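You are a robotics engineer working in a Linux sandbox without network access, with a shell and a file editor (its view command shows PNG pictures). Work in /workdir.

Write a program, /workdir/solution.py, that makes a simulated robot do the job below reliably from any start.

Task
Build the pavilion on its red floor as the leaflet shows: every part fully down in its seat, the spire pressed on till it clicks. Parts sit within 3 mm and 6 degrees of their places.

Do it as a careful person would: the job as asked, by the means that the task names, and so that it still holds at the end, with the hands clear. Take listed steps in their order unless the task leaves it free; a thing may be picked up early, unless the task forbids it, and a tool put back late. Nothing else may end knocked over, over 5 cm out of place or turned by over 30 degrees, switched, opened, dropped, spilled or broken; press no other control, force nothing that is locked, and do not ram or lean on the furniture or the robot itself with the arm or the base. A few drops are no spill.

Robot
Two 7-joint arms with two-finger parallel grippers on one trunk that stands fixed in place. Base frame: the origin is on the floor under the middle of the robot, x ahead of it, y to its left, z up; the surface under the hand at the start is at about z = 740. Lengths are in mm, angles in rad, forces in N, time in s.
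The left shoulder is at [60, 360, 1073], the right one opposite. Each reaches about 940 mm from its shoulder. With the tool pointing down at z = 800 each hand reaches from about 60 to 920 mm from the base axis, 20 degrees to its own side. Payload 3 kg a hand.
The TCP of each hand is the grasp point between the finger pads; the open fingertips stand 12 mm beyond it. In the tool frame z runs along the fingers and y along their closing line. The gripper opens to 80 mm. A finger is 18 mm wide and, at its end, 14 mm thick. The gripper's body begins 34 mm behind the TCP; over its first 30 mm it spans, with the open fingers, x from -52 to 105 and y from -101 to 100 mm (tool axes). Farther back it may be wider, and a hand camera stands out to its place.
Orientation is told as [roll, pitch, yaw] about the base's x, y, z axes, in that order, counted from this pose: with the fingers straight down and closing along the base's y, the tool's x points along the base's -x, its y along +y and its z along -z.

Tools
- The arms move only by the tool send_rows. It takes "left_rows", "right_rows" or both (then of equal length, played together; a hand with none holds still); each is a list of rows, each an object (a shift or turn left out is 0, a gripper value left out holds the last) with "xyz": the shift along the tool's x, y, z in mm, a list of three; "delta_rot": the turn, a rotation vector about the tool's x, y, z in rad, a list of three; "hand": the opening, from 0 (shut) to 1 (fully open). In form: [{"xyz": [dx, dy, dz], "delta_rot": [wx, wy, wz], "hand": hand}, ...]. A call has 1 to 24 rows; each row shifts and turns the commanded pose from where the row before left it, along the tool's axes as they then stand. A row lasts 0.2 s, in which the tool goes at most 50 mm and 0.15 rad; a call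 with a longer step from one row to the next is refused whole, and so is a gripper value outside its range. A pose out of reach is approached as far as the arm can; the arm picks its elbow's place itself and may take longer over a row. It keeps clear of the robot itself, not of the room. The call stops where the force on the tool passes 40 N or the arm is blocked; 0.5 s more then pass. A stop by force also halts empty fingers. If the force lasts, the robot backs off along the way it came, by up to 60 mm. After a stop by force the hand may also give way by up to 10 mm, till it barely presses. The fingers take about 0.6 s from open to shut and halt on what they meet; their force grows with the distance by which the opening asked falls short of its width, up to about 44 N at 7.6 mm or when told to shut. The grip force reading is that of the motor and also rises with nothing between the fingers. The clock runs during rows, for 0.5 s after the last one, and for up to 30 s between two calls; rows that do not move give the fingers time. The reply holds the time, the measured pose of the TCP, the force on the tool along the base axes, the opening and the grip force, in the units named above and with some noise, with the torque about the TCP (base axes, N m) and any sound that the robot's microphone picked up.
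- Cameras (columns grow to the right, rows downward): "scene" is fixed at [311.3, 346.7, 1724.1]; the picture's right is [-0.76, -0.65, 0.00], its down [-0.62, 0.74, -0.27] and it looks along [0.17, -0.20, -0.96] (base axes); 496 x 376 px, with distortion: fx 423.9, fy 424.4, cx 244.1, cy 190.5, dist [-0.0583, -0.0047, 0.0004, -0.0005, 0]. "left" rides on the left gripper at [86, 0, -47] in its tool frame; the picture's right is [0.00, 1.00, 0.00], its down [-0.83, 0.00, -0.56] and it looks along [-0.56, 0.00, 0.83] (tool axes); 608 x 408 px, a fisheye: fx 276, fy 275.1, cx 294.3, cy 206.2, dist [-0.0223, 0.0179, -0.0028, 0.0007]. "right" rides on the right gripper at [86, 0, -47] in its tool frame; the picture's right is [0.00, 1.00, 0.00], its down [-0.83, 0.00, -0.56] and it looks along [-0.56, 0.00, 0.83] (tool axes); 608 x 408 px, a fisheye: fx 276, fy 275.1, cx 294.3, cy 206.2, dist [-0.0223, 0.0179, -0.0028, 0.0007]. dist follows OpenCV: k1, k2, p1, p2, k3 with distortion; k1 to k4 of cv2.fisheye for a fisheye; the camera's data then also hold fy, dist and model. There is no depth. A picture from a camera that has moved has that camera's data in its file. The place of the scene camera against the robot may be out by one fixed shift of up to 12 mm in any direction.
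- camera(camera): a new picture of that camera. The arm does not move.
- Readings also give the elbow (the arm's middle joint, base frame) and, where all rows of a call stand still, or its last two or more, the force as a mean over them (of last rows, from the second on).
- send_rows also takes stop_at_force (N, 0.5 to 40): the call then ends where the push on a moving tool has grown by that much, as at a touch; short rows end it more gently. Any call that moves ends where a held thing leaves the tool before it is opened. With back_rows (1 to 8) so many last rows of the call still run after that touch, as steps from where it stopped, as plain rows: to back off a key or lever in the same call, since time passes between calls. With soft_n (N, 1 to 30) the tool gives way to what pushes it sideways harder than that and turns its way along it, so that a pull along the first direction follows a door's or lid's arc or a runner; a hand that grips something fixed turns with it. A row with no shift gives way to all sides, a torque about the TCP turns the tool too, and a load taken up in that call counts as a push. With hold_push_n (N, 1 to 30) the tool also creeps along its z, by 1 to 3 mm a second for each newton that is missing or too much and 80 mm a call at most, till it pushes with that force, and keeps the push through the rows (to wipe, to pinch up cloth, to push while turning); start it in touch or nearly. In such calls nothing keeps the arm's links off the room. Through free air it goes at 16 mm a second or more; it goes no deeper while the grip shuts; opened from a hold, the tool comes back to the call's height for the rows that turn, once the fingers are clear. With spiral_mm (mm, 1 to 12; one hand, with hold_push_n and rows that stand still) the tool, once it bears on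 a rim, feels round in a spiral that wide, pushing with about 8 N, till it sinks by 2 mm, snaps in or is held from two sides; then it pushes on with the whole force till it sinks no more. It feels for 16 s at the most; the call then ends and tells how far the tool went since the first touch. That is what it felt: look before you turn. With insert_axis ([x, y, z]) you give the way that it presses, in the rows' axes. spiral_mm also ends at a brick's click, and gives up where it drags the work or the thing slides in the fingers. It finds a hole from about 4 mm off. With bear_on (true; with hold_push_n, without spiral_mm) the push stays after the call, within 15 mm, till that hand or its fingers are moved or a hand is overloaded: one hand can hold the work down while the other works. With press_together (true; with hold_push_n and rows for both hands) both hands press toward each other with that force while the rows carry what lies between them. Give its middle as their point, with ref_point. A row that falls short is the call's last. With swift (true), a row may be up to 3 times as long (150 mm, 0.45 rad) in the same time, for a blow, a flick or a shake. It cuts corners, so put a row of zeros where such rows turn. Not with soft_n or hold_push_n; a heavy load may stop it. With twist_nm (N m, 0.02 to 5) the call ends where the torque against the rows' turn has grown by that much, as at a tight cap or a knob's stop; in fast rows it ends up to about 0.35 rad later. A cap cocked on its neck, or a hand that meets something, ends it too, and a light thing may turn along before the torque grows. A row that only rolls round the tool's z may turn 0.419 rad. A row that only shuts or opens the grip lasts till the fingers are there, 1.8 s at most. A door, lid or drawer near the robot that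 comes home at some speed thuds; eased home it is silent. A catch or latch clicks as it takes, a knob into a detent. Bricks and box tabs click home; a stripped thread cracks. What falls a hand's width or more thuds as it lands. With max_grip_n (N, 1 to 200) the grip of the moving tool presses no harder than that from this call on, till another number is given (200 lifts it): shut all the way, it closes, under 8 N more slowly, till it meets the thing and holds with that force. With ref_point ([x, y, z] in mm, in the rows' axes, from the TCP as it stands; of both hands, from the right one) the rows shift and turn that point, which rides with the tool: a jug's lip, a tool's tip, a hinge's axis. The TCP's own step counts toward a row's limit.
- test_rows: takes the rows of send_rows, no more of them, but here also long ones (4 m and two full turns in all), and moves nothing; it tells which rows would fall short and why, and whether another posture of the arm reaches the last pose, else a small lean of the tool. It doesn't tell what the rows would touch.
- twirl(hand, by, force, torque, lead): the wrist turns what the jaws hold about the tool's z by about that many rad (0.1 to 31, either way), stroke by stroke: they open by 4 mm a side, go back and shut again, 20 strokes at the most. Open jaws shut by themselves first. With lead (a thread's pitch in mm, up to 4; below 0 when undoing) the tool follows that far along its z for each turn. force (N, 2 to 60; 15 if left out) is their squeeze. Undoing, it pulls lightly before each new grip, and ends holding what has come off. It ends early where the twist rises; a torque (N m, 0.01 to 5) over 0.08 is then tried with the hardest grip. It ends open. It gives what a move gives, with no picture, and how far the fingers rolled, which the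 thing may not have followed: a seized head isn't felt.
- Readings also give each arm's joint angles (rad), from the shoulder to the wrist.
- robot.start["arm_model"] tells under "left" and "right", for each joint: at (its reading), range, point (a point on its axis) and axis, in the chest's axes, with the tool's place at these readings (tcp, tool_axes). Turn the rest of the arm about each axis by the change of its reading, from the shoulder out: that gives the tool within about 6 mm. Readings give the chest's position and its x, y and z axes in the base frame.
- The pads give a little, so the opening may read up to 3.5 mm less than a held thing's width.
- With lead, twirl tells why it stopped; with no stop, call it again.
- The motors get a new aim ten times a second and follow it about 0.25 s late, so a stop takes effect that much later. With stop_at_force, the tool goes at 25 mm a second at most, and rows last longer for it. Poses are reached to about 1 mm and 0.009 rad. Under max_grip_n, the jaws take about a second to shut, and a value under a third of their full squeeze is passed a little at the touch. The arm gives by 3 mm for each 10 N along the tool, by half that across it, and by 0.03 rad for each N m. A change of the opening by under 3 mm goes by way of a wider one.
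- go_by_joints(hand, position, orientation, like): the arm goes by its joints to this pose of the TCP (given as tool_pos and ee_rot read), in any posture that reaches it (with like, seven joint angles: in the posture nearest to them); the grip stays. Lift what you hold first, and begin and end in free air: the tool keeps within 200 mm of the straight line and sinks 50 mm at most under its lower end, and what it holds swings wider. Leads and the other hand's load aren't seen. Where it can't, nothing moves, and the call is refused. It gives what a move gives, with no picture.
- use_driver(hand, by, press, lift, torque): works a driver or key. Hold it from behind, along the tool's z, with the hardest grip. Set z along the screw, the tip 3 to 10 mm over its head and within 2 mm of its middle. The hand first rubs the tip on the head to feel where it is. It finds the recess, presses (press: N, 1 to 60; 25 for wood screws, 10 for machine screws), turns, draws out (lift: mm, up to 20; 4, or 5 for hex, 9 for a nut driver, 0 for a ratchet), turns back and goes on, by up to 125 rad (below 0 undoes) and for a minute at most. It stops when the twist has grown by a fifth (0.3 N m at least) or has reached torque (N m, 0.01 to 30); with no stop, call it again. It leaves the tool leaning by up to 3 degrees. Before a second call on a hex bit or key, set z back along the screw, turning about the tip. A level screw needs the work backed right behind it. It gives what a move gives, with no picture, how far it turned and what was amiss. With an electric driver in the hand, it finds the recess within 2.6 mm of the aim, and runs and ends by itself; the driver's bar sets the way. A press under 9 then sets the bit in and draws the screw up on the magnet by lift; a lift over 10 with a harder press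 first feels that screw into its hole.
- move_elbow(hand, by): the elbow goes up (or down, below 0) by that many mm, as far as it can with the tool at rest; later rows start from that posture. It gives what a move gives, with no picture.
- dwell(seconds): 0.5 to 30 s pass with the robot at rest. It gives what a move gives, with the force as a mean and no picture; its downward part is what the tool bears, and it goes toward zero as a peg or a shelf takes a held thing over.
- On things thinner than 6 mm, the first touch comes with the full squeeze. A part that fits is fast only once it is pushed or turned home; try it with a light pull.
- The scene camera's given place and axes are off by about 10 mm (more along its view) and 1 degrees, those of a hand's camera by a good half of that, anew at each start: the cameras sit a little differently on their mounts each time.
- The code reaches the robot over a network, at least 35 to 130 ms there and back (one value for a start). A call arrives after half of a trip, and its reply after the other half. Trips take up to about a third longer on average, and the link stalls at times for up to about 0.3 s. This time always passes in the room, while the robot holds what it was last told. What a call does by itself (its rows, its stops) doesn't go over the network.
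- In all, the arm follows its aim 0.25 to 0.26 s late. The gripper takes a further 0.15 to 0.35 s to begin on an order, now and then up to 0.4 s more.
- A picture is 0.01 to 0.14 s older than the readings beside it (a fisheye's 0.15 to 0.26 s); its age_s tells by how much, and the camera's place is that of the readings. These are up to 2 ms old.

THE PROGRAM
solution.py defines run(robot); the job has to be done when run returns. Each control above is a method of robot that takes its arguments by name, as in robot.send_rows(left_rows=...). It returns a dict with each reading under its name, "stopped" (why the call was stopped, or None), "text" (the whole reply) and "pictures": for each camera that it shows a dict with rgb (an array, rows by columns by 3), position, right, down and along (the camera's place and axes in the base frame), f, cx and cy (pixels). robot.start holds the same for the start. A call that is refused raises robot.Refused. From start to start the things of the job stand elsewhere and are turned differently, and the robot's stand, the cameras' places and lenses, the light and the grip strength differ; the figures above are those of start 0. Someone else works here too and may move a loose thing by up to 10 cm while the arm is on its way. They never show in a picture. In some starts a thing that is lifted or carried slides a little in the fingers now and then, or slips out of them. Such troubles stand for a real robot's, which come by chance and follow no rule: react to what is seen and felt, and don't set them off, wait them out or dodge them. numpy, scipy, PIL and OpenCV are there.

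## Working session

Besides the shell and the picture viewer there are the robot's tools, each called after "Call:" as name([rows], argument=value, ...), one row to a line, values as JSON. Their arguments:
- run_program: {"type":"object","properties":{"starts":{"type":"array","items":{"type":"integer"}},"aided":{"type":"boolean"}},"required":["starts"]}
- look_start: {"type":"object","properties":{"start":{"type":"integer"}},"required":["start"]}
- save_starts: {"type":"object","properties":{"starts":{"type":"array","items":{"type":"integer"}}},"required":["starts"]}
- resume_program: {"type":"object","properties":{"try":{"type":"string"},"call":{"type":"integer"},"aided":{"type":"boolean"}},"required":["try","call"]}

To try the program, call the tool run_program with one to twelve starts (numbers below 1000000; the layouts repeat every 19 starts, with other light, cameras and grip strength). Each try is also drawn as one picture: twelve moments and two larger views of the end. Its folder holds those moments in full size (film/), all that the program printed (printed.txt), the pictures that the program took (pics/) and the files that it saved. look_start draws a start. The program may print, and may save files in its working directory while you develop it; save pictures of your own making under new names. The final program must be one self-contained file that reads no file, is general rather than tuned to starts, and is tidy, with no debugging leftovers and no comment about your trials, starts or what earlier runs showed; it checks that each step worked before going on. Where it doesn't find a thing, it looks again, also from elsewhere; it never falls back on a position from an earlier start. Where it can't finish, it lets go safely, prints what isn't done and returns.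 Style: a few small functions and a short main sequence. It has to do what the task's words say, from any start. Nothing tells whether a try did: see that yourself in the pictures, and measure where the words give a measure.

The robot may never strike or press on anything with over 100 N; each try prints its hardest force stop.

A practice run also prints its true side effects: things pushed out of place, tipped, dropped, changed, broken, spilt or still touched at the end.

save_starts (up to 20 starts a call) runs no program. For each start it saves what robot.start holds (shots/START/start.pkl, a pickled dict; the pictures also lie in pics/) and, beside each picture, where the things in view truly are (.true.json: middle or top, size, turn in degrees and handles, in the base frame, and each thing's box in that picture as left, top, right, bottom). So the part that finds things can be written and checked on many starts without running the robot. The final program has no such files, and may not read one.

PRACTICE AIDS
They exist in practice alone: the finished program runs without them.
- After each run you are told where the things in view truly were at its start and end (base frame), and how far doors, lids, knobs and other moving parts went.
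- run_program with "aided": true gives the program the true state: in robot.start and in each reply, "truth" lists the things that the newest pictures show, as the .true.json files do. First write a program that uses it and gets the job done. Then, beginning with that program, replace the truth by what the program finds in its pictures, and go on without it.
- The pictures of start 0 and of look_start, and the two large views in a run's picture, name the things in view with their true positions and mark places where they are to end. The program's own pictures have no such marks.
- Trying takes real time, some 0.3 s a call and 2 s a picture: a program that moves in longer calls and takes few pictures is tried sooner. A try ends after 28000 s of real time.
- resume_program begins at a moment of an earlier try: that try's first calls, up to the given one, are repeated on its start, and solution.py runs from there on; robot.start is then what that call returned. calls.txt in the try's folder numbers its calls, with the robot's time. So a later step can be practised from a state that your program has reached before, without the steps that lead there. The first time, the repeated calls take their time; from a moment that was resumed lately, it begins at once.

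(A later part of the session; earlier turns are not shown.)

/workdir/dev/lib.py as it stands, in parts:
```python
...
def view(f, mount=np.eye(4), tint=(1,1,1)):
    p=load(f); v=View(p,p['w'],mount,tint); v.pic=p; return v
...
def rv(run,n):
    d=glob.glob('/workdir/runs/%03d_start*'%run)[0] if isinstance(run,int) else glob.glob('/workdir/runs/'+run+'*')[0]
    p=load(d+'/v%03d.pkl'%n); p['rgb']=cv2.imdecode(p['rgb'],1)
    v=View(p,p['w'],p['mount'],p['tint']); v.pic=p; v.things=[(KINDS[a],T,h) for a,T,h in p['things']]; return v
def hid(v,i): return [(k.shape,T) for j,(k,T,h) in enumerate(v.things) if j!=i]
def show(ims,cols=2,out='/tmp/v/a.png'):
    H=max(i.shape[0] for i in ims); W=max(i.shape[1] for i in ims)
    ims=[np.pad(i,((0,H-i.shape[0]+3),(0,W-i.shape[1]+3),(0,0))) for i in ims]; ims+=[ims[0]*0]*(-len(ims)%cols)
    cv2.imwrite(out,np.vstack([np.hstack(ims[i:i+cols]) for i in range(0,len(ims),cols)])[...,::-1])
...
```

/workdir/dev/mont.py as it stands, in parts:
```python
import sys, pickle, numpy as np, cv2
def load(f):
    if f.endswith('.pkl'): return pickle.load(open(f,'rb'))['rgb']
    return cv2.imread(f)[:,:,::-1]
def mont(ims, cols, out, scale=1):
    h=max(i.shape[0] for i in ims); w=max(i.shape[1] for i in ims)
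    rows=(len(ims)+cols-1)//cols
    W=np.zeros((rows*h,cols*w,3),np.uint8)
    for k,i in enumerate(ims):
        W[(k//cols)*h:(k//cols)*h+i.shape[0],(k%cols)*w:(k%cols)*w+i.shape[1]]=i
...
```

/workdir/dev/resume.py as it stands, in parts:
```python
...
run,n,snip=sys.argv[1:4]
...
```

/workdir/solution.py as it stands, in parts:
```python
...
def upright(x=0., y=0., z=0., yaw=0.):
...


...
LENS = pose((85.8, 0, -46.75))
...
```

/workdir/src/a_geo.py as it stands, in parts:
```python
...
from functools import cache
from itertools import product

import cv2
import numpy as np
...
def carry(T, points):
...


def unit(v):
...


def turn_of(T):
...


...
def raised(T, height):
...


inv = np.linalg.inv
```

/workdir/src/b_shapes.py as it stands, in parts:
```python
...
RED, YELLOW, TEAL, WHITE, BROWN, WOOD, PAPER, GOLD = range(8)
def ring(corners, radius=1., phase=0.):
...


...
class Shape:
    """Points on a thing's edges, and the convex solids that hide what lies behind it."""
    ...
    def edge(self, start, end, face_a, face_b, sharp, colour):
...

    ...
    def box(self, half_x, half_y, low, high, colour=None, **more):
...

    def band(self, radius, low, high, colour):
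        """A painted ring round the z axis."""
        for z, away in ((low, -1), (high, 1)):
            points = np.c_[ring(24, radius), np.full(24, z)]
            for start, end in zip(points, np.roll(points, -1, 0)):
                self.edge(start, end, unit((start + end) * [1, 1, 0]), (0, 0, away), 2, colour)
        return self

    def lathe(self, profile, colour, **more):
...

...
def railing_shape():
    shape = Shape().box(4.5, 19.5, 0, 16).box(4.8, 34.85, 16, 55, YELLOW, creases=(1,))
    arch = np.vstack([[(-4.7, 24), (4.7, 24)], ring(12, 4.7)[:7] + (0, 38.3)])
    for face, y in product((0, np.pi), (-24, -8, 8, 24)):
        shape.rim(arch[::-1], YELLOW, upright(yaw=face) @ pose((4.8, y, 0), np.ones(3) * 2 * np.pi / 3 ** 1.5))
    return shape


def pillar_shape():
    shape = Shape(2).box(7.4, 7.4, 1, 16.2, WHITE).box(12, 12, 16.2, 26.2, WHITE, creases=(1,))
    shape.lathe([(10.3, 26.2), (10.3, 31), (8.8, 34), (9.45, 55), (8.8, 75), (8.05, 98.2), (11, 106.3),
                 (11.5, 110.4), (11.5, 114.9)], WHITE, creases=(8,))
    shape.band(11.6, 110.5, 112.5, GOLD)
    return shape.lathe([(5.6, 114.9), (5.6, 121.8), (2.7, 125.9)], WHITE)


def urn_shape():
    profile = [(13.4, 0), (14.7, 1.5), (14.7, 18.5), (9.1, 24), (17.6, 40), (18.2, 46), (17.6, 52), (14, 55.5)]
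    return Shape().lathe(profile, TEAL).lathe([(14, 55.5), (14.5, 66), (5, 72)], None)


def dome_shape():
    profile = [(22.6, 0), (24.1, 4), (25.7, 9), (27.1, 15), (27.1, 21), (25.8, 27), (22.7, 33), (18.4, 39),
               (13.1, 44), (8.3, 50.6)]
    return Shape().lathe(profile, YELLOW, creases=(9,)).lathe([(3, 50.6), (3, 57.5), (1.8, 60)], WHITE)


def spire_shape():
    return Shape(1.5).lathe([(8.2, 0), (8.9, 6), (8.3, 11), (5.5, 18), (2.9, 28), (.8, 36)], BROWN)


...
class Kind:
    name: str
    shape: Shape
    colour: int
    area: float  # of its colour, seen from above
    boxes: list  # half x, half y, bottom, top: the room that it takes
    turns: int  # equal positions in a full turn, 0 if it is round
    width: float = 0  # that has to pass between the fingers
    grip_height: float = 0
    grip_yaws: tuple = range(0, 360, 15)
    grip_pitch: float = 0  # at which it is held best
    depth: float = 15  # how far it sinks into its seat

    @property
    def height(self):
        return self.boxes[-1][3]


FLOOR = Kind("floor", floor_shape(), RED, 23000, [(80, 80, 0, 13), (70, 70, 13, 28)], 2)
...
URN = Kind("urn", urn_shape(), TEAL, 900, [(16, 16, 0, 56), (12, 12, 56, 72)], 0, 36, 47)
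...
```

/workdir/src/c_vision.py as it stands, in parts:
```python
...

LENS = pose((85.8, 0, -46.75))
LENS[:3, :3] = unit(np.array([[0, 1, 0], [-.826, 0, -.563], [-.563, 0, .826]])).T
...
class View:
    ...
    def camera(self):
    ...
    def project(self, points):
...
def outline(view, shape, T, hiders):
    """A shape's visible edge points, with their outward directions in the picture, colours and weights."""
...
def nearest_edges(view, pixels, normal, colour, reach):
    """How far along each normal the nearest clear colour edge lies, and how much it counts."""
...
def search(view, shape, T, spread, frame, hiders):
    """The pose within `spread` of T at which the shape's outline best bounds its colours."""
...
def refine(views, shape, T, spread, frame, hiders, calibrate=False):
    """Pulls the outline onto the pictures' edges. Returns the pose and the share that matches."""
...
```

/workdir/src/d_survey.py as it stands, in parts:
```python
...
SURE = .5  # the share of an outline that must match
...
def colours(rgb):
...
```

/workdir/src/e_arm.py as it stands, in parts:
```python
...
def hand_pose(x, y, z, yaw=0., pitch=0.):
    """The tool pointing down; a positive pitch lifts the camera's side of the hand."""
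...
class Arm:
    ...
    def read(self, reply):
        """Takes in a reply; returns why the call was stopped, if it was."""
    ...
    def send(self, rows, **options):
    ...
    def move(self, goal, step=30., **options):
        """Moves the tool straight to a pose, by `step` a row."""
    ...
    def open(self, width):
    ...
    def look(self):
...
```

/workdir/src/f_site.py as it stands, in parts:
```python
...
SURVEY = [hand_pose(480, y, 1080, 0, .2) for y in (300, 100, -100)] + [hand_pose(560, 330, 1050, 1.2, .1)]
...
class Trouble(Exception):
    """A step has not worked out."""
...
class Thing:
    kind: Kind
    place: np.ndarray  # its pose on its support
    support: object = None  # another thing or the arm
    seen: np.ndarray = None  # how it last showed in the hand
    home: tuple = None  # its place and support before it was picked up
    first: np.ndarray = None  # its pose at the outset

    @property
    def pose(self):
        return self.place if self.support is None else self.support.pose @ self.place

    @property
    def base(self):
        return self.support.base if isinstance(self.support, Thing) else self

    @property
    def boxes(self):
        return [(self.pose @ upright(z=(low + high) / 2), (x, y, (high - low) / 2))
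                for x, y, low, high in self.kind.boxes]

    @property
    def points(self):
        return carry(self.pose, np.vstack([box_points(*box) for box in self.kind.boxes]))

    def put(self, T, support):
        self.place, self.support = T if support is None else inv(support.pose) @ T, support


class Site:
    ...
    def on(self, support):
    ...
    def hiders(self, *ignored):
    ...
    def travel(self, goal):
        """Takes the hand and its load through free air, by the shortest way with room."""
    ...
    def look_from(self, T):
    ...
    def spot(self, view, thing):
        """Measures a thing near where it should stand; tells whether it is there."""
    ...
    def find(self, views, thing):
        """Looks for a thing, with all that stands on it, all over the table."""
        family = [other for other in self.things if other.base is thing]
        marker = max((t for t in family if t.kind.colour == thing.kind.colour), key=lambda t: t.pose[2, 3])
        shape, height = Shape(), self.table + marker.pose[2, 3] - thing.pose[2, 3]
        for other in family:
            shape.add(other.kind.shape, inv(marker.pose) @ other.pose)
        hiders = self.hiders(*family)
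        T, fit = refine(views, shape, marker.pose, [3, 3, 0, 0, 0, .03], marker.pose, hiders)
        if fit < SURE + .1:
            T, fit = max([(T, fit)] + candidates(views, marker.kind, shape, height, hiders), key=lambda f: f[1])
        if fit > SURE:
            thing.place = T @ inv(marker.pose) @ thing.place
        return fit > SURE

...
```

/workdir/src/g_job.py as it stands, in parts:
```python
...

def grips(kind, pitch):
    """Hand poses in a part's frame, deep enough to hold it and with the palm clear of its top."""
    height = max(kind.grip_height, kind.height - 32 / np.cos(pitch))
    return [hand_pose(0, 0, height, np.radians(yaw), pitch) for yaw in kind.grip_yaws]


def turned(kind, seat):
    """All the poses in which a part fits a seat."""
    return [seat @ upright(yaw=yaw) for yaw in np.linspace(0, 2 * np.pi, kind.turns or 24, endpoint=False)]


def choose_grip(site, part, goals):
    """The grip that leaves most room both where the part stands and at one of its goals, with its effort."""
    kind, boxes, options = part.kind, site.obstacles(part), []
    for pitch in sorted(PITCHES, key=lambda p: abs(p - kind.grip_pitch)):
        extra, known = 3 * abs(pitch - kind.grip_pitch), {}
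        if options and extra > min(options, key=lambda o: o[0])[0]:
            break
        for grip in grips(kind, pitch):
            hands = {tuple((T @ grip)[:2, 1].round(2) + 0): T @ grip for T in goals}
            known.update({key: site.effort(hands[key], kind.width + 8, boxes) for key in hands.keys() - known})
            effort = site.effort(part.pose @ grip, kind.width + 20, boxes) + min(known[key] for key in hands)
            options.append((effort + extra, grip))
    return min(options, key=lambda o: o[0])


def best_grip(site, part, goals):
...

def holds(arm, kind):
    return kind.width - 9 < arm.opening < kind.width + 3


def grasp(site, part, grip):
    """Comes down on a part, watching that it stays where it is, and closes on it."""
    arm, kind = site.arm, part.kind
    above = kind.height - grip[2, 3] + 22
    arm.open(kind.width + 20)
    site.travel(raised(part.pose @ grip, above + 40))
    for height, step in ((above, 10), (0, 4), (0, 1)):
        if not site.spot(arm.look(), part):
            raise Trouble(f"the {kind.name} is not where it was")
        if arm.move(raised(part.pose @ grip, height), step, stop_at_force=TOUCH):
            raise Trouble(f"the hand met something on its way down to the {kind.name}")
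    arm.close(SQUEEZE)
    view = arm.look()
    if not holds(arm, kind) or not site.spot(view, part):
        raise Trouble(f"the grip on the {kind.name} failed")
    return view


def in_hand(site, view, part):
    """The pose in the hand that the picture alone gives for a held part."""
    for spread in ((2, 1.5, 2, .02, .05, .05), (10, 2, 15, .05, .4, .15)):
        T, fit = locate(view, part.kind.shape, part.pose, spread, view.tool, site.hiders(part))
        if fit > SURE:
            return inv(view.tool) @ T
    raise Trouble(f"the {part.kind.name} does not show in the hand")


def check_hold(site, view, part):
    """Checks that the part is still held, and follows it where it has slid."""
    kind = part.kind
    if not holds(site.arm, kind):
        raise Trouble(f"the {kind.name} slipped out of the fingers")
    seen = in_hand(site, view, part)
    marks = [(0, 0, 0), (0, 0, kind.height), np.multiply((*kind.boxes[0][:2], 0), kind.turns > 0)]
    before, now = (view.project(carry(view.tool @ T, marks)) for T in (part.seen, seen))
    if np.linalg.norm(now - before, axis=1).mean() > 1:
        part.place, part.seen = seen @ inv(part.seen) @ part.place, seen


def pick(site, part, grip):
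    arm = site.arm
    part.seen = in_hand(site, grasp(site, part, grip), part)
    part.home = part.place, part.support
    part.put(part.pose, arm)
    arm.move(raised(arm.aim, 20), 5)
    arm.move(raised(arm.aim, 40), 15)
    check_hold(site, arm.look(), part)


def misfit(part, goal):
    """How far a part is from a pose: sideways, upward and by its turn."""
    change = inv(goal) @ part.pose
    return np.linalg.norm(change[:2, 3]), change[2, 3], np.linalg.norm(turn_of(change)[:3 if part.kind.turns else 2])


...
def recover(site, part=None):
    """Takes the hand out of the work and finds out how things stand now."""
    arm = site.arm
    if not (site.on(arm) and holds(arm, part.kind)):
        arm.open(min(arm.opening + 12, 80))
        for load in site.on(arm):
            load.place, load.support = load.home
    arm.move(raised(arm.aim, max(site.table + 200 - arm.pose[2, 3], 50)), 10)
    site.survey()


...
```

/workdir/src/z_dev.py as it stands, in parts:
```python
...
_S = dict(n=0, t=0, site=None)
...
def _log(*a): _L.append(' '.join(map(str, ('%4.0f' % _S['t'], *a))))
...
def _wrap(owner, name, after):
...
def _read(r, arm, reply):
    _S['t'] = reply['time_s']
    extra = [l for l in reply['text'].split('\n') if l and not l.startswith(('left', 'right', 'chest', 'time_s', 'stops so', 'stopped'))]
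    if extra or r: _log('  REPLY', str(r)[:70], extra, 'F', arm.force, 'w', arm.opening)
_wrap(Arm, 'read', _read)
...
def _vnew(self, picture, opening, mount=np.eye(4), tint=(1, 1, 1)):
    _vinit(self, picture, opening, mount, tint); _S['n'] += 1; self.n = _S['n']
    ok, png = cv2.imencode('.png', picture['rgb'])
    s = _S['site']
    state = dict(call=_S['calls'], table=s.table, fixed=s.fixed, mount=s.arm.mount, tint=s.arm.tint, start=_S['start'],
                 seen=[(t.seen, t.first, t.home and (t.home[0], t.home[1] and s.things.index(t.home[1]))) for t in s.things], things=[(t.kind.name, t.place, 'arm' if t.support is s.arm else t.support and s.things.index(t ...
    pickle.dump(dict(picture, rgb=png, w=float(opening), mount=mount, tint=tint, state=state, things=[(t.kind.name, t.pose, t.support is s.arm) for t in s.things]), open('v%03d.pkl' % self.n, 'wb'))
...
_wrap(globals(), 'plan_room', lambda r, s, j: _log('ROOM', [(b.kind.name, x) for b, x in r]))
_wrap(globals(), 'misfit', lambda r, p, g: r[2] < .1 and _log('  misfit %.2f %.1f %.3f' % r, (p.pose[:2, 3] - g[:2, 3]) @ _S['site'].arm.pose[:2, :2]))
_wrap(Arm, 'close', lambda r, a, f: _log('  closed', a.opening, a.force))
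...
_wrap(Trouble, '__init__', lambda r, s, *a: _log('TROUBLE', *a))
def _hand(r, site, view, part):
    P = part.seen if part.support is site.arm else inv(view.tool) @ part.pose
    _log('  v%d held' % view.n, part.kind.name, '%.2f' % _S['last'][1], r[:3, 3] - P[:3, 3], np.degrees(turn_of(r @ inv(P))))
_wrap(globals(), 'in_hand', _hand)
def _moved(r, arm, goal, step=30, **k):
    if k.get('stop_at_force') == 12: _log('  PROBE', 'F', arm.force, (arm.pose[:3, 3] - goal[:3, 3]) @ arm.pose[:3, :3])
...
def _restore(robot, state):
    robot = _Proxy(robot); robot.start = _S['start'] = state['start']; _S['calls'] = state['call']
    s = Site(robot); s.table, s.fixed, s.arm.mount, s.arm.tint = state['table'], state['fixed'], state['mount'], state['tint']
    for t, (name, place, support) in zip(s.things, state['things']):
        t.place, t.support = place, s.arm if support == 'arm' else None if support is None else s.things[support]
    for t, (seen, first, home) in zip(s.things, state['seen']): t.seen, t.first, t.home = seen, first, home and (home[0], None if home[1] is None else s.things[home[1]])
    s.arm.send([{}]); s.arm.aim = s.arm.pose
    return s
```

View /tmp/v/a.png

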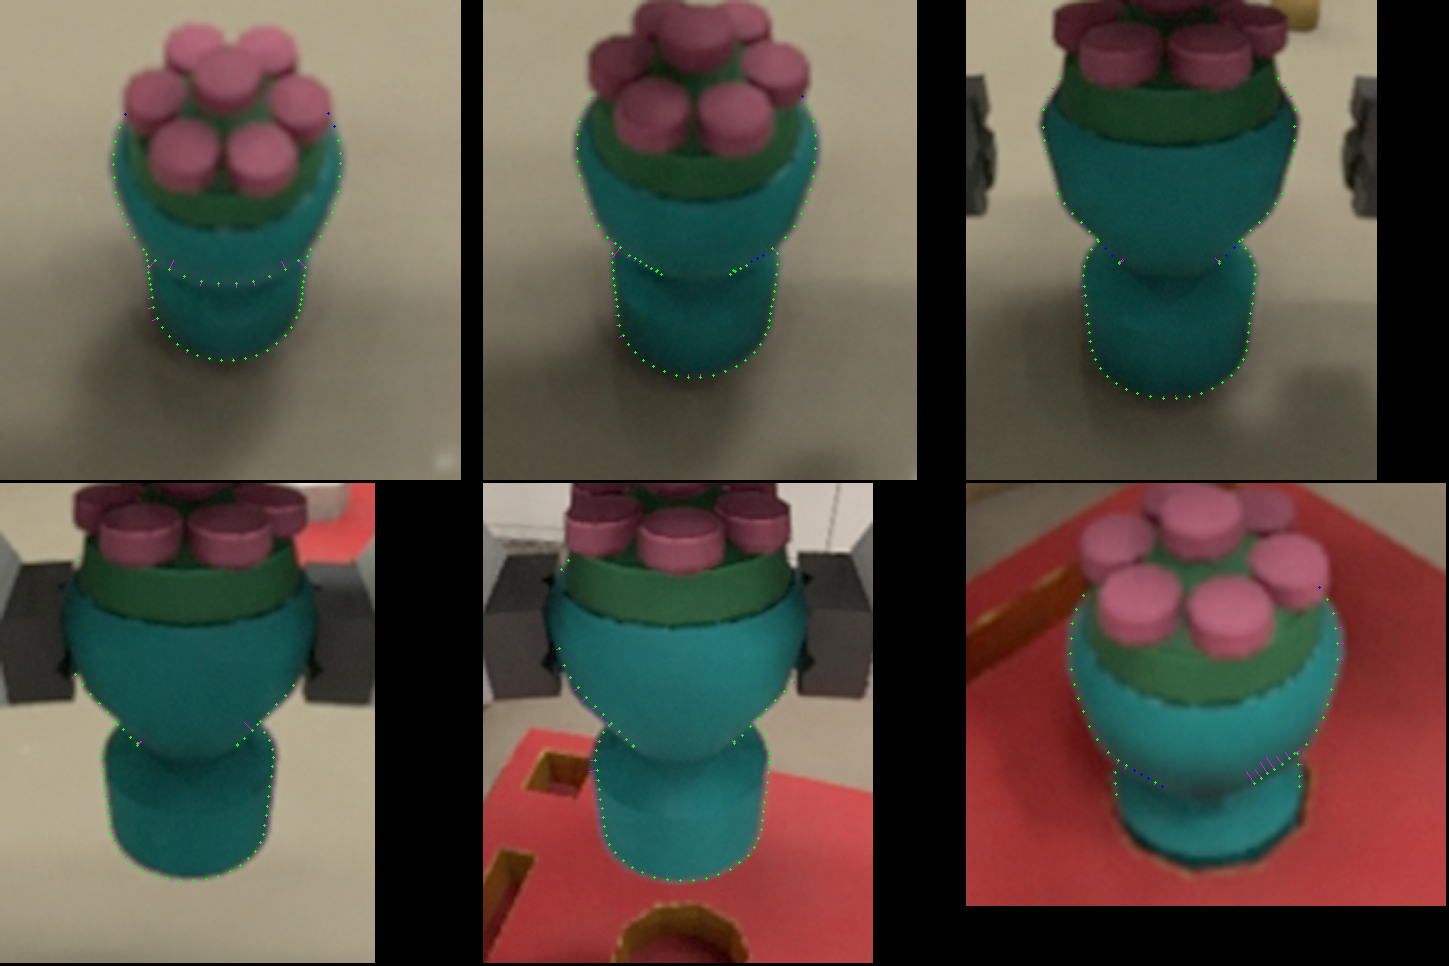

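```bash
cd /workdir; python3 - <<'E'
def sub(f,a,b):
    s=open(f).read(); assert s.count(a)==1,(f,a); open(f,'w').write(s.replace(a,b))
f='src/b_shapes.py'
sub(f,'''    def band(self, radius, low, high, colour):
        """A painted ring round the z axis."""
        for z, away in ((low, -1), (high, 1)):
            points = np.c_[ring(24, radius), np.full(24, z)]
            for start, end in zip(points, np.roll(points, -1, 0)):
                self.edge(start, end, unit((start + end) * [1, 1, 0]), (0, 0, away), 2, colour)
        return self
''','''    def border(self, radius, height, away, colour):
        """A ring round the z axis at which a colour ends, upward (away is 1) or downward (-1)."""
        points = np.c_[ring(24, radius), np.full(24, height)]
        for start, end in zip(points, np.roll(points, -1, 0)):
            facing = unit(unit((start + end) * [1, 1, 0]) + (0, 0, .5))
            self.edge(start, end, facing, (0, 0, away), 2, colour)
        return self
''')
sub(f,'shape.band(11.6, 110.5, 112.5, GOLD)','shape.border(11.6, 110.5, -1, GOLD).border(11.6, 112.5, 1, GOLD)')
sub(f,'''    profile = [(13.4, 0), (14.7, 1.5), (14.7, 18.5), (9.1, 24), (17.6, 40), (18.2, 46), (17.6, 52), (14, 55.5)]
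    return Shape().lathe(profile, TEAL).lathe([(14, 55.5), (14.5, 66), (5, 72)], None)''','''    profile = [(13.4, 0), (14.75, 1.5), (15, 18.5), (8.5, 24), (13.7, 32), (17.8, 40), (18.2, 46), (17.6, 52),
               (14, 55.5)]
    return Shape().lathe(profile, TEAL).lathe([(14, 55.5), (14.5, 66), (5, 72)], None).border(16.5, 53.5, 1, TEAL)''')
sub(f,'''[(22.6, 0), (24.1, 4), (25.7, 9), (27.1, 15), (27.1, 21), (25.8, 27), (22.7, 33), (18.4, 39),
               (13.1, 44), (8.3, 50.6)]''','''[(22.6, 0), (24.3, 4), (26.2, 9), (27.4, 15), (27.3, 21), (26.1, 27), (22.9, 33), (18.5, 39),
               (12.7, 44), (7.9, 50.6)]''')
sub(f,'''    return Shape(1.5).lathe([(8.2, 0), (8.9, 6), (8.3, 11), (5.5, 18), (2.9, 28), (.8, 36)], BROWN)''','''    profile = [(8.2, 0), (8.8, 3), (8.65, 9), (8.25, 12), (7.4, 15), (6.1, 18), (4.5, 22), (3.1, 28), (1.1, 36)]
    return Shape(1.5).lathe(profile, BROWN)''')
E
cat > /tmp/s.py <<'E'
exec(open('/workdir/dev/lib.py').read())
import re
D=[]
for run in ('020','021_start19','021_start24','021_start25','021_start27','021_start36'):
    vs=[rv(run,k) for k in (9,10,11)]; T=rv(run,12).things[2][1]
    T,f=refine(vs,URN.shape,T,(1,1,0,0,0,0),T,hid(vs[0],2)); D+=[(v,T) for v in vs]
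def cost(r,z):
    sh=Shape().border(r,z,1,TEAL); o=[]
    for v,T in D:
        pts,nrm,c,sz=outline(v,sh,T,hid(v,2))
        keep=pts@unit(carry(inv(T),v.camera[:3,3])*[1,1,0])>0
        if keep.sum()<3: continue
        off,st=nearest_edges(v,v.project(carry(T,pts[keep])),nrm[keep],c[keep],6); o+=list(np.minimum(abs(off),3))
    return np.mean(o)
for r in (14.5,15,15.5,16,16.5,17): print(r,np.array([cost(r,z) for z in (51,52,53,54,55,56)]))
E
python3 /tmp/s.py
```

```text
14.5 [1.61 1.52 2.   2.8  2.82 2.62]
15 [1.72 1.38 1.43 2.44 2.73 2.63]
15.5 [2.07 1.63 1.04 1.75 2.39 2.52]
16 [2.45 2.14 1.23 1.1  1.91 2.23]
16.5 [2.7  2.53 1.89 0.95 1.5  1.93]
17 [2.73 2.64 2.41 1.46 1.31 1.71]
```

```bash
cd /workdir; sed -i 's/border(16.5, 53.5, 1, TEAL)/border(16, 53.6, 1, TEAL)/' src/b_shapes.py; python3 - <<'E'
s=open('/workdir/src/b_shapes.py').read()
s=s.replace("(17.6, 52),\n               (14, 55.5)]","(17.6, 52),\n               (15.8, 53.6)]").replace("lathe([(14, 55.5), (14.5, 66), (5, 72)], None)","lathe([(15.7, 53.6), (14.5, 66), (5, 72)], None)")
open('/workdir/src/b_shapes.py','w').write(s)
E
export OMP_NUM_THREADS=1 OPENBLAS_NUM_THREADS=1; (python3 dev/t21.py 021_start25 021_start19 020 > /tmp/o1 2>&1 &  python3 dev/t21.py 021_start36 021_start24 021_start27 > /tmp/o2 2>&1; wait); cat /tmp/o1 /tmp/o2 | grep -v "^rai\|^roo" | cut -c1-200 | grep -v "^pil.*: [0-9 ]*$"
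```

```text
021_start25 
urn v12 0.94: 93 94 92 89 
pil v65 0.96: [v66 0.54>0.93 -0.1 4.4 0.2°] 91 91 92 [v70 0.76>0.96 0.3 -0.3 -1.1°] [v71 0.79>0.94 -0.0 -0.1 -0.7°] 94 [v73 0.79>0.94 0.2 -0.2 -0.8°] [v74 0.78>0.93 0.2 -0.3 -1.2°] 85 81 [v81 0.73>0.9
dom v106 0.88: 90 86 85 88 
spi v115 1.00: 93
021_start19 
urn v12 0.93: 98 92 87 92 
dom v93 1.00: 97 97 92 97 
spi v102 0.94: [v103 0.60>1.00 3.2 -0.3 1.1°] 100 100 100
020 
urn v12 0.98: 100 97 96 96 
dom v84 0.97: 92 89 88 88 
spi v93 0.97: 100 100 100 100
021_start36 
urn v12 0.92: 97 96 95 91 
dom v86 0.86: 89 87 86 86 82 82 81 80 80 79 83 85 85 80 78 82 85 81 82 83 84 81 79 [v118 0.74>0.83 -0.3 0.0 1.1°] [v119 0.75>0.84 -0.3 0.0 1.1°] 79 [v121 0.68>0.87 -0.3 -0.0 1.7°] 85 85 78 81 90 87 85
021_start24 
urn v12 0.93: 96 93 92 92 
dom v94 0.91: 90 89 89 89 
spi v103 0.95: 100 100 100 100
021_start27 
urn v12 0.87: 91 89 86 88 
dom v95 0.89: 92 87 84 88
```

```bash
cd /workdir; cat > dev/t21.py <<'E'
exec(open('/workdir/dev/lib.py').read())
import re
STILL=(.12,.5,.12,.004,.001,.01); SLIDE=(2,.5,2,.004,.05,.01)
for run in sys.argv[1:]:
    log=open(glob.glob('/workdir/runs/'+run+'*')[0]+'/log.txt').read()
    held=[(int(a),b) for a,b in re.findall(r'v(\d+) held (\w+)',log)]; out=[]
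    for n,name in held:
        v=rv(run,n); idx=[j for j,t in enumerate(v.things) if t[2]]
        if not idx:
            w=rv(run,n+1); i=[j for j,t in enumerate(w.things) if t[2]][0]; kind=v.things[i][0]; P=w.pic['state']['things'][i][1]
            out.append('\n%s v%d:'%(name[:3],n)); c=0; continue
        c+=1
        if c>3: continue
        T=v.tool@P; H=hid(v,i)
        _,f0=refine([v],kind.shape,T,STILL,v.tool,H)
        gs=[raised(T,-d) for d in (0,3,6,10,-3)]+[search(v,kind.shape,T,np.array(sp),v.tool,H) for sp in ((4,0,5,0,.08,0),(10,0,15,0,.35,0))]
        B,f1=max((refine([v],kind.shape,g,SLIDE,v.tool,H) for g in gs),key=lambda f:f[1])
        d=(inv(T)@B); d=np.r_[d[:3,3]@T[:3,:3].T@np.c_[unit(v.tool[:3,0]*[1,1,0]),v.tool[:3,1],(0,0,1)],np.degrees(turn_of(inv(v.tool)@B@inv(P))[1])]
        out.append('%s[%d>%d %.1f %.1f %.1f %.0f°]'%('*'*int(f1>f0+.12),100*f0,100*f1,*d))
    print(run,' '.join(out))
E
export OMP_NUM_THREADS=1 OPENBLAS_NUM_THREADS=1; (python3 dev/t21.py 021_start25 021_start19 020 > /tmp/o1 2>&1 &  python3 dev/t21.py 021_start36 021_start24 021_start27 > /tmp/o2 2>&1; wait); cat /tmp/o1 /tmp/o2 | sed 's/-0\.0/0/g; s/0\./\./g' 
```

```text
021_start25 
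urn v12: [94>95 .4 .2 .7 -0°] [93>95 .4 .2 .6 -0°] [93>95 .1 .2 -.3 1°] 
rai v29: [90>94 .9 .2 1.1 0°] [88>95 1.0 .2 1.2 0°] [88>92 1.2 .2 1.2 0°] 
rai v38: [92>93 1.2 -.2 1.2 1°] [88>100 1.4 0 1.5 0°] [89>97 1.5 -.2 1.6 0°] 
pil v47: [86>86 .1 .0 .2 -0°] [88>85 .2 -.1 -.3 0°] [82>84 .3 0 .3 -0°] 
pil v56: [84>85 .5 .2 -.1 0°] [82>84 .8 .2 .0 0°] [83>83 .8 .2 .1 0°] 
pil v65: *[54>92 .5 .4 -4.3 0°] *[53>92 .3 .4 -4.2 0°] *[54>91 .4 .4 -4.2 0°] 
pil v88: [86>85 .2 0 0 0°] [81>81 .6 -.2 -.1 0°] [82>83 .5 -.1 -.1 0°] 
roo v97: [90>90 .1 .0 .2 0°] [88>90 .2 -.2 .3 -0°] [89>89 .2 -.2 .3 -0°] 
dom v106: [89>89 -.3 .0 .2 -0°] [86>86 -.2 0 .3 -0°] [84>86 .3 0 .3 1°] 
spi v115: [95>97 1.0 -.1 .7 0°]
021_start19 
urn v12: [100>100 .2 .2 .3 -0°] [93>93 0 .2 .1 -0°] [89>89 .1 .2 .1 0°] 
rai v29: [86>96 .0 .2 1.2 0°] *[75>93 -.3 .1 1.6 -1°] *[75>93 -.1 .1 1.6 -1°] 
rai v39: [91>93 .5 .0 .7 0°] [93>100 .5 -.1 .5 0°] [93>100 .5 0 .5 0°] 
pil v48: [90>92 .4 .1 -.1 0°] [84>89 .5 .2 .1 0°] [86>89 .5 .2 .1 0°] 
pil v57: [92>93 .2 .2 -.4 0°] [85>87 .3 .3 -.5 1°] [86>86 .2 .3 .0 -0°] 
pil v66: [88>90 .1 -.1 -.4 0°] [88>87 .2 0 .0 -0°] [86>86 .3 0 -.4 1°] 
pil v75: [93>94 0 .1 -1.0 1°] [86>87 .2 .1 -.4 0°] [87>88 1.9 0 1.6 1°] 
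roo v84: [89>93 .1 -.2 .8 -0°] [87>90 -.2 -.1 .7 -0°] [88>90 -.1 -.1 .8 -0°] 
dom v93: [97>97 -.4 .1 .3 0°] [97>100 -.6 .1 .4 -1°] [97>94 -.6 .1 .4 -1°] 
spi v102: *[59>100 3.4 0 .1 1°] *[59>100 3.3 0 .1 1°] *[62>100 2.9 0 -.2 1°]
020 
urn v12: [100>100 -.2 .0 -.1 0°] [96>97 .4 0 .2 0°] [96>96 .4 .0 .1 1°] 
rai v21: [89>96 .9 0 1.0 0°] [89>95 1.1 0 1.0 0°] [93>100 1.1 0 .9 0°] 
rai v30: [84>95 1.0 -.1 1.2 0°] [90>92 1.6 -.1 1.5 0°] *[76>91 1.5 -.1 1.4 0°] 
pil v39: [91>94 .9 .1 .4 0°] [83>87 1.1 .1 .4 0°] [80>86 1.1 .0 .4 0°] 
pil v48: [87>83 .6 -.4 .2 0°] [90>87 .4 -.4 .1 0°] [87>86 .5 -.4 .2 0°] 
pil v57: [89>91 .8 0 .2 0°] [88>90 .9 .1 .2 0°] [89>90 .8 0 0 0°] 
pil v66: [91>92 .6 .0 .1 0°] [85>83 .8 .0 .7 -0°] [85>83 1.0 -.1 .6 -0°] 
roo v75: [82>88 -.2 .0 .3 0°] [88>89 0 -.1 .3 -0°] [88>89 0 -.1 .3 -0°] 
dom v84: [94>95 -.4 .1 .4 -0°] [89>89 -.4 .2 .3 -0°] [88>88 -.4 .2 .5 -0°] 
spi v93: [100>100 .9 .1 .5 -0°] [100>100 .0 .0 .0 -0°] [100>100 -.2 .0 -.1 -0°]
021_start36 
urn v12: [96>96 -.6 -.1 -.4 0°] [97>98 -.7 0 -.6 0°] [97>99 -.2 0 -.6 1°] 
rai v21: [88>93 .9 .1 1.1 0°] [92>94 .9 .1 .9 0°] [91>94 1.7 .1 1.3 1°] 
rai v32: [91>94 .2 .3 .5 -0°] [94>94 1.4 .1 1.1 1°] [94>93 2.0 .1 1.3 1°] 
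pil v41: [85>87 .3 -.2 -.3 0°] [88>89 .4 -.1 -.3 0°] [87>87 .3 -.1 -.3 0°] 
pil v50: [85>85 .2 .1 -.3 0°] [81>81 .2 .2 -.2 0°] [84>83 .4 .3 -.4 0°] 
pil v59: [87>85 .2 .0 -.4 0°] [88>88 .4 .0 0 0°] [88>87 .4 .0 .0 0°] 
pil v68: [84>84 .4 .2 -.2 0°] [86>89 .8 .2 .1 0°] [84>89 1.1 .2 .6 -0°] 
roo v77: [87>86 0 .0 -.3 0°] [89>89 0 .0 -.2 -0°] [89>89 0 .0 -.2 -0°] 
dom v86: [89>89 -.4 0 0 -0°] [86>87 -.3 .0 .2 -0°] [84>85 -.3 0 .2 -0°]
021_start24 
urn v12: [96>97 .2 0 .4 0°] [90>93 .6 -.1 .7 0°] [87>92 .7 0 .9 0°] 
rai v29: [93>93 .8 .1 .9 0°] [93>95 .6 .1 .9 -0°] [93>93 .9 .1 1.0 0°] 
rai v38: [92>93 .4 .0 1.2 -1°] [93>100 .5 .0 .9 -0°] [93>100 .5 .0 1.0 -0°] 
pil v47: *[76>89 1.5 -.1 .2 0°] *[76>89 1.4 .0 .4 0°] [79>90 1.3 .0 .4 0°] 
pil v57: [90>89 .5 -.1 .1 0°] [86>85 .7 -.1 .8 -1°] [84>84 .8 -.1 .5 -0°] 
pil v66: [90>92 .6 -.3 .1 0°] [87>91 .9 -.2 .5 0°] [89>92 1.1 -.2 .6 0°] 
pil v76: [91>90 .5 -.1 .1 0°] [87>86 .6 -.2 0 0°] [90>88 .4 -.2 .6 -0°] 
roo v85: [86>86 .2 .0 .5 -0°] [90>90 .3 .1 .5 0°] [89>88 .3 .1 .6 0°] 
dom v94: [91>91 -.2 .3 .5 -0°] [91>89 -.2 .3 .5 -0°] [89>89 -.1 .3 .5 0°] 
spi v103: [100>100 .4 .1 .2 1°] [100>100 .5 .2 .3 1°] [100>100 .5 .2 .3 1°]
021_start27 
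urn v12: [90>91 -.5 -.1 -.3 0°] [89>93 -.5 -.1 -.2 -0°] [89>89 -.3 -.1 -.2 0°] 
rai v29: [95>95 .7 .2 .6 0°] [97>97 .6 .1 .5 0°] [98>100 .9 .1 .8 0°] 
rai v40: [94>94 .8 .0 .9 0°] [93>98 .9 0 .8 0°] [92>100 1.1 0 .9 0°] 
pil v49: [89>88 -.2 0 -.4 0°] [85>85 0 .0 -.4 0°] [82>82 0 .1 -.4 0°] 
pil v59: [90>92 -.5 -.2 -.8 0°] [84>86 -.2 -.1 -.7 0°] [83>84 -.2 -.1 -.7 0°] 
pil v68: [93>92 -.6 .1 -.8 0°] [91>91 -.3 .2 -.6 0°] [92>94 -.2 .2 -.5 0°] 
pil v77: [86>87 -.5 -.3 -.7 0°] [86>86 -.3 -.1 -.6 0°] [85>86 -.2 -.1 -.6 0°] 
roo v86: [84>86 -.1 0 .4 0°] [87>89 -.1 0 .4 0°] [88>89 -.2 -.1 .4 0°] 
dom v95: [92>91 -.3 .1 .0 -0°] [86>87 -.2 .0 .0 -0°] [83>84 -.1 .1 .2 -0°]
```

```bash
cd /workdir; python3 - <<'E'
def sub(f,a,b):
    s=open(f).read(); assert s.count(a)==1,(f,a); open(f,'w').write(s.replace(a,b))
def between(f,a,b,new):
    s=open(f).read(); i=s.index(a); j=s.index(b,i); open(f,'w').write(s[:i]+new+s[j:])
sub('src/b_shapes.py','.box(4.8, 34.85, 16, 55','.box(4.87, 34.85, 16, 55')
f='src/g_job.py'
between(f,'def in_hand(','def misfit(','''def check_hold(site, view, part):
    """Checks that the part is still held, and follows it where it has slid or turned between the pads."""
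    if not holds(site.arm, part):
        raise Trouble(f"the {part.kind.name} slipped out of the fingers")
    shape, T, about = part.kind.shape, part.pose, (view.tool, site.hiders(part))
    _, unmoved = refine([view], shape, T, (.12, .5, .12, .004, .001, .01), *about)
    guesses = [raised(T, -slide) for slide in (0, 3, 6, 10, -3)] + [
        search(view, shape, T, np.array(spread), *about) for spread in ((4, 0, 5, 0, .08, 0), (10, 0, 15, 0, .35, 0))]
    T, moved = max((refine([view], shape, guess, (2, .5, 2, .004, .05, .01), *about) for guess in guesses), key=FIT)
    if moved < SURE:
        raise Trouble(f"the {part.kind.name} does not show in the hand")
    if moved > unmoved + .1:
        part.put(T, site.arm)


def pick(site, part, grip):
    arm = site.arm
    grasp(site, part, grip)
    part.home = part.place, part.support
    part.put(part.pose, arm)
    arm.move(raised(arm.aim, 20), 5)
    arm.move(raised(arm.aim, 40), 15)
    check_hold(site, arm.look(), part)


''')
between(f,'def grips(','def turned(','''def grips(part, pitch):
    """Hand poses in a part's frame, with the palm clear of its top and the fingertips of what it rests on."""
    kind, result = part.kind, []
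    height = max(kind.grip_height, kind.height - 32 / max(np.cos(pitch), .1))
    for yaw in kind.grip_yaws:
        hand = part.pose @ hand_pose(0, 0, height, np.radians(yaw), pitch)
        lack = part.bottom + 2.5 - carry(hand, [(-9, 0, 12), (9, 0, 12)])[:, 2].min()
        result.append(inv(part.pose) @ raised(hand, max(lack, 0)))
    return result


''')
sub(f,'for grip in grips(kind, pitch):','for grip in grips(part, pitch):')
sub(f,'''def holds(arm, kind):
    return kind.width - 9 < arm.opening < kind.width + 3
''','''def holds(arm, part):
    return part.kind.width - 9 < arm.opening < part.kind.width + 3
''')
sub(f,'''    view = arm.look()
    if not holds(arm, kind) or not site.spot(view, part):
        raise Trouble(f"the grip on the {kind.name} failed")
    return view
''','''    if not holds(arm, part) or not site.spot(arm.look(), part):
        raise Trouble(f"the grip on the {kind.name} failed")
''')
sub(f,'holds(arm, part.kind)','holds(arm, part)')
sub('src/c_vision.py','LENS = pose','FIT = itemgetter(1)  # of a pose with its fit\nLENS = pose')
sub('src/a_geo.py','from itertools import product\n','from itertools import product\nfrom operator import itemgetter\n')
sub('src/f_site.py','''    seen: np.ndarray = None  # how it last showed in the hand
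''','')
sub('src/f_site.py','''    def put(self, T''','''    @property
    def bottom(self):
        return carry(self.pose, self.kind.shape.edges[:, :3])[:, 2].min()

    def put(self, T''')
s=open('src/z_dev.py').read()
s=s.replace("(t.seen, t.first,","(None, t.first,").replace("t.seen, t.first, t.home = seen, first,","t.first, t.home = first,")
i=s.index('def _hand(');j=s.index('def _moved(')
s=s[:i]+'''_check = check_hold
def check_hold(site, view, part):
    P = part.place; _check(site, view, part); r = part.place
    _log('  v%d held' % view.n, part.kind.name, *(('SLID', r[:3, 3] - P[:3, 3], np.degrees(turn_of(r @ inv(P)))) if r is not P else ()))
'''+s[j:]
s=s.replace("_wrap(globals(), 'misfit', lambda r, p, g: r[2] < .1 and _log(","_wrap(globals(), 'misfit', lambda r, p, g: p.support is _S['site'].arm and _log(")
s=s.replace("_log('  REPLY', str(r)[:70], extra,","_log('  REPLY', re.sub(r'.*?: ', '', str(r))[:34], extra,")
open('src/z_dev.py','w').write(s)
E
sed -i 's/key=lambda f: f\[1\]/key=FIT/' src/*.py
cat > /tmp/snip.py <<'E'
for t in T: t.first = t.pose
def drop(i, x, y, h):
    part = T[i]
    pick(site, part, best_grip(site, part, [pose((x, y, site.table + 5)) @ pose(turn=turn_of(part.pose))]))
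    goal = pose((x - 25, y, site.table + h)) @ pose(turn=turn_of(part.pose)) @ inv(part.place)
    site.travel(goal)
    d = (inv(arm.pose)[:3, :3] @ [10, 0, 0]).tolist()
    arm.send([dict(xyz=d, hand=1)] * 5)
    site.things.remove(part); gone.append(part)
    _log('dropped', part.kind.name, arm.force)
gone = []; T = list(T)
import __main__
_S['site'] = type('S', (), dict(table=site.table, fixed=site.fixed, arm=arm, things=T))()
site.things = list(T)
for job in ((7, 430, 260, 70), (9, 450, 100, 120), (8, 560, 290, 60), (2, 430, -60, 80), (4, 560, -110, 200), (5, 600, 0, 200), (3, 450, 170, 0)):
    if job[0] != 3: drop(*job)
views = [site.look_from(P) for P in SURVEY]
truth = arm.robot.camera(camera='left')['truth']
for t in truth:
    print(t['name'], t.get('middle'), t.get('size'), t.get('turn')) if t.get('middle', [0,0])[0] < 640 and t.get('middle', [0,0])[1] > -200 else 0
E
python3 dev/resume.py 021_start24 9 /tmp/snip.py; grep -n "v9 \|v8 " runs/021_start24/log.txt; head -c 600 shots/5/pics/*left*.true.json
```

```text
021_start24 call 22
42:  77   v9 spot urn 0.85 d [-0.2 -0.3  0.   0.   0.   0. ] [ 566.8 -158.   739.3]
{"time_s": 0.0, "things": [{"name": "pavilion floor", "centre": [711.0, 162.0, 754.0], "size": [160.0, 160.0, 28.0], "yaw": 78.0, "tilt": 0, "foot_top_z": [740.0, 768.0], "box": [123, 253, 213, 328]}, {"name": "foam pillar", "centre": [697.0, 441.0, 811.0], "size": [24.0, 24.0, 126.0], "yaw": -100.0, "tilt": 0, "foot_top_z": [748.0, 874.0], "box": [308, 296, 331, 360]}, {"name": "foam pillar", "centre": [684.0, 370.0, 811.0], "size": [24.0, 24.0, 126.0], "yaw": -100.0, "tilt": 0, "foot_top_z": [748.0, 874.0], "box": [263, 293, 284, 357]}, {"name": "foam pillar", "centre": [805.0, 421.0, 811.0]
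```

```bash
cd /workdir; grep -c "def check_hold" src/g_job.py; grep -n "def grips" src/g_job.py; cat > /tmp/snip.py <<'E'
for t in T: t.first = t.pose
def drop(i, x, y, h):
    part = T[i]
    pick(site, part, best_grip(site, part, [pose((x, y, site.table + 25)) @ pose(turn=turn_of(part.pose))]))
    goal = pose((x - 25, y, site.table + h)) @ pose(turn=turn_of(part.pose)) @ inv(part.place)
    site.travel(goal)
    d = (inv(arm.pose)[:3, :3] @ [10, 0, 0]).tolist()
    arm.send([dict(xyz=d, hand=1)] * 5); arm.aim = arm.pose
    part.place, part.support = upright(3000, 0, 740), None
for job in ((7, 470, 260, 70), (9, 480, 60, 120), (8, 570, 280, 60), (2, 480, -80, 80), (4, 600, -130, 200), (5, 590, 20, 200)):
    drop(*job)
views = [site.look_from(P) for P in SURVEY]
truth = {}
for P in SURVEY[:3]:
    site.travel(P)
    for t in arm.robot.camera(camera='left')['truth']:
        truth[t['name'], tuple(np.round(np.array(t['centre']) / 8))] = t
for t in truth.values():
    if t['centre'][0] < 680 and -220 < t['centre'][1] < 360 and t['name'] in ('foam pillar', 'foam railing', 'flower urn', 'onion dome', 'spire'):
        print(t['name'], t['centre'], t['yaw'], t['tilt'], t['foot_top_z'], 'views from', _S['n'] + 1)
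        for yaw, pitch in ((1.3, .2), (0, .2), (-1.57, .2)):
            hand = hand_pose(0, 0, 0, yaw, pitch)
            site.look_from(pose(np.array(t['centre']) - carry(hand @ LENS, (0, 0, 230))) @ hand)
E
python3 dev/resume.py 021_start24 9 /tmp/snip.py; python3 -c "import ast;ast.parse(open('/workdir/solution.py').read())"; sed -n 20,25p runs/021_start24/calls.txt | cut -c1-150
```

```text
1
15:def grips(part, pitch):
021_start24 call 22
20 72.7 s send_rows
21 77.0 s go_by_joints
22 77.5 s camera
23 79.8 s send_rows
24 80.3 s camera
25 83.4 s send_rows
```

Call:
resume_program(try="021_start24", call=22, aided=true)

```text
start 24: the program ran to its end; ended at 329 s after 148 calls; force stops 0; side effects: none; picture: runs/022_start24/film.png
truly, at the start (base frame, mm): pavilion floor middle [711.0, 162.0, 754.0], turned 78.0 degrees; foam pillar middle [697.0, 441.0, 811.0], turned -100.0 degrees; foam pillar middle [684.0, 370.0, 811.0], turned -100.0 degrees; foam pillar middle [805.0, 421.0, 811.0], turned -100.0 degrees; foam pillar middle [792.0, 350.0, 811.0], turned -100.0 degrees; foam railing middle [613.0, 456.0, 776.0], turned -100.0 degrees; foam railing middle [600.0, 385.0, 776.0], turned -100.0 degrees; flower urn middle [567.0, -158.0, 776.0], turned -122.0 degrees; pavilion roof middle [750.0, -56.0, 763.0], turned -143.0 degrees; onion dome middle [582.0, -23.0, 770.0], turned -89.0 degrees; spire middle [501.0, 150.0, 758.0], turned 169.0 degrees; foam ladybird middle [607.0, -285.0, 749.0], turned -90.0 degrees; leaf pair middle [522.0, -300.0, 746.0], turned -96.0 degrees; large petal ring middle [752.0, -290.0, 745.0], turned -82.0 degrees
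truly, at the end (base frame, mm): pavilion floor middle [711.0, 162.0, 754.0], turned 78.0 degrees; foam pillar middle [551.0, 280.0, 803.0], turned -100.0 degrees; foam pillar middle [472.0, 60.0, 803.0], turned -100.0 degrees; foam pillar middle [805.0, 421.0, 811.0], turned -100.0 degrees; foam pillar middle [792.0, 350.0, 811.0], turned -100.0 degrees; foam railing middle [613.0, 456.0, 776.0], turned -100.0 degrees; foam railing middle [459.0, 260.0, 768.0], turned -100.0 degrees; flower urn middle [465.0, -81.0, 776.0], turned -123.0 degrees; pavilion roof middle [750.0, -56.0, 763.0], turned -143.0 degrees; onion dome middle [588.0, -129.0, 770.0], turned -88.0 degrees; spire middle [585.0, 18.0, 758.0], turned 168.0 degrees; foam ladybird middle [607.0, -285.0, 749.0], turned -90.0 degrees; leaf pair middle [522.0, -300.0, 746.0], turned -96.0 degrees; large petal ring middle [752.0, -290.0, 745.0], turned -82.0 degrees; drying block middle [690.0, 405.0, 751.0], turned -100.0 degrees; seed disc middle [607.0, -375.0, 746.0], turned -90.0 degrees
foam pillar [551.0, 280.0, 803.0] -100.0 0 [740.0, 866.0] views from 35
foam pillar [472.0, 60.0, 803.0] -100.0 0 [740.0, 866.0] views from 38
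foam railing [459.0, 260.0, 768.0] -100.0 0 [740.0, 795.0] views from 41
flower urn [465.0, -81.0, 776.0] -123.0 0 [740.0, 812.0] views from 44
onion dome [588.0, -129.0, 770.0] -88.0 0 [740.0, 800.0] views from 47
spire [585.0, 18.0, 758.0] 168.0 0 [740.0, 776.0] views from 50
END 328.4 170
```

```bash
cd /workdir; python3 - <<'E'
s=open('/tmp/snip.py').read()
s=s.replace("goal = pose((x - 25, y, site.table + h)) @ pose(turn=turn_of(part.pose)) @ inv(part.place)","goal = pose((x - 25, y, site.table + h)) @ pose(turn=(.75, 0, 0)) @ pose(turn=turn_of(part.pose)) @ inv(part.place)")
s=s.replace("((7, 470, 260, 70), (9, 480, 60, 120), (8, 570, 280, 60), (2, 480, -80, 80), (4, 600, -130, 200), (5, 590, 20, 200))","((7, 540, 330, 70), (2, 640, 60, 70), (8, 560, 180, 60), (9, 690, 300, 90), (4, 560, -60, 100), (5, 560, 60, 120))")
s=s.replace("t['centre'][0] < 680 and -220 < t['centre'][1] < 360 and ","-300 < t['centre'][1] < 395 and ")
open('/tmp/snip.py','w').write(s)
E
python3 dev/resume.py 021_start36 9 /tmp/snip.py
```

```text
021_start36 call 22
```

Call:
resume_program(try="021_start36", call=22, aided=true)

```text
start 36: the program ran to its end; ended at 338 s after 156 calls; force stops 0; side effects: none; picture: runs/023_start36/film.png
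truly, at the start (base frame, mm): pavilion floor middle [672.0, 247.0, 754.0], turned -158.0 degrees; foam pillar middle [680.0, 486.0, 811.0], turned -82.0 degrees; foam pillar middle [690.0, 415.0, 811.0], turned -82.0 degrees; foam pillar middle [788.0, 502.0, 811.0], turned -82.0 degrees; foam pillar middle [799.0, 431.0, 811.0], turned -82.0 degrees; foam railing middle [596.0, 474.0, 776.0], turned -82.0 degrees; foam railing middle [606.0, 403.0, 776.0], turned -82.0 degrees; flower urn middle [524.0, 18.0, 776.0], turned 176.0 degrees; pavilion roof middle [798.0, -38.0, 763.0], turned -164.0 degrees; onion dome middle [501.0, 228.0, 770.0], turned -157.0 degrees; spire middle [673.0, -26.0, 758.0], turned 117.0 degrees; foam ladybird middle [607.0, -235.0, 749.0], turned -90.0 degrees; leaf pair middle [522.0, -250.0, 746.0], turned -96.0 degrees; drying block middle [685.0, 451.0, 751.0], turned -82.0 degrees; large petal ring middle [752.0, -240.0, 745.0], turned -82.0 degrees; seed disc middle [607.0, -325.0, 746.0], turned -90.0 degrees
truly, at the end (base frame, mm): pavilion floor middle [672.0, 247.0, 754.0], turned -158.0 degrees; foam pillar middle [570.0, 46.0, 752.0], turned 92.0 degrees; foam pillar middle [562.0, 269.0, 769.0], turned 106.0 degrees; foam pillar middle [788.0, 502.0, 811.0], turned -81.0 degrees; foam pillar middle [799.0, 431.0, 811.0], turned -81.0 degrees; foam railing middle [596.0, 474.0, 776.0], turned -82.0 degrees; foam railing middle [484.0, 360.0, 745.0], turned 38.0 degrees; flower urn middle [597.0, -19.0, 757.0], turned -13.0 degrees; pavilion roof middle [798.0, -38.0, 763.0], turned -164.0 degrees; onion dome middle [527.0, 13.0, 760.0], turned 176.0 degrees; spire middle [471.0, 71.0, 746.0], turned -118.0 degrees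; leaf pair middle [522.0, -250.0, 746.0], turned -96.0 degrees; foam ladybird middle [607.0, -235.0, 749.0], turned -90.0 degrees; drying block middle [685.0, 451.0, 751.0], turned -82.0 degrees
foam pillar [570.0, 46.0, 752.0] 92.0 90 [739.0, 764.0] views from 35
foam pillar [562.0, 269.0, 769.0] 106.0 110 [732.0, 805.0] views from 38
foam railing [484.0, 360.0, 745.0] 38.0 90 [740.0, 750.0] views from 41
flower urn [597.0, -19.0, 757.0] -13.0 87 [732.0, 782.0] views from 44
onion dome [527.0, 13.0, 760.0] 176.0 122 [712.0, 807.0] views from 47
spire [471.0, 71.0, 746.0] -118.0 106 [730.0, 762.0] views from 50
END 337.4 178
```

```bash
cd /workdir; cat > /tmp/s.py <<'E'
exec(open('/workdir/dev/lib.py').read())
ims=[]
COL={RED:(220,0,0),YELLOW:(230,230,0),TEAL:(0,170,170),WHITE:(255,255,255),BROWN:(120,60,0),WOOD:(200,150,90),-1:(90,90,90),-2:(255,120,0),-3:(0,140,0),-4:(255,120,200)}
for r,n in (('023',29),('023',39),('022',28)):
    v=rv(r,n); ims.append(v.pic['rgb'][::-1,::-1]); c=colours(v.rgb); im=np.zeros_like(v.pic['rgb'])
    for k,x in COL.items(): im[c==k]=x
    ims.append(im[::-1,::-1])
show(ims,2)
E
python3 /tmp/s.py
```

```text
(no output)
```

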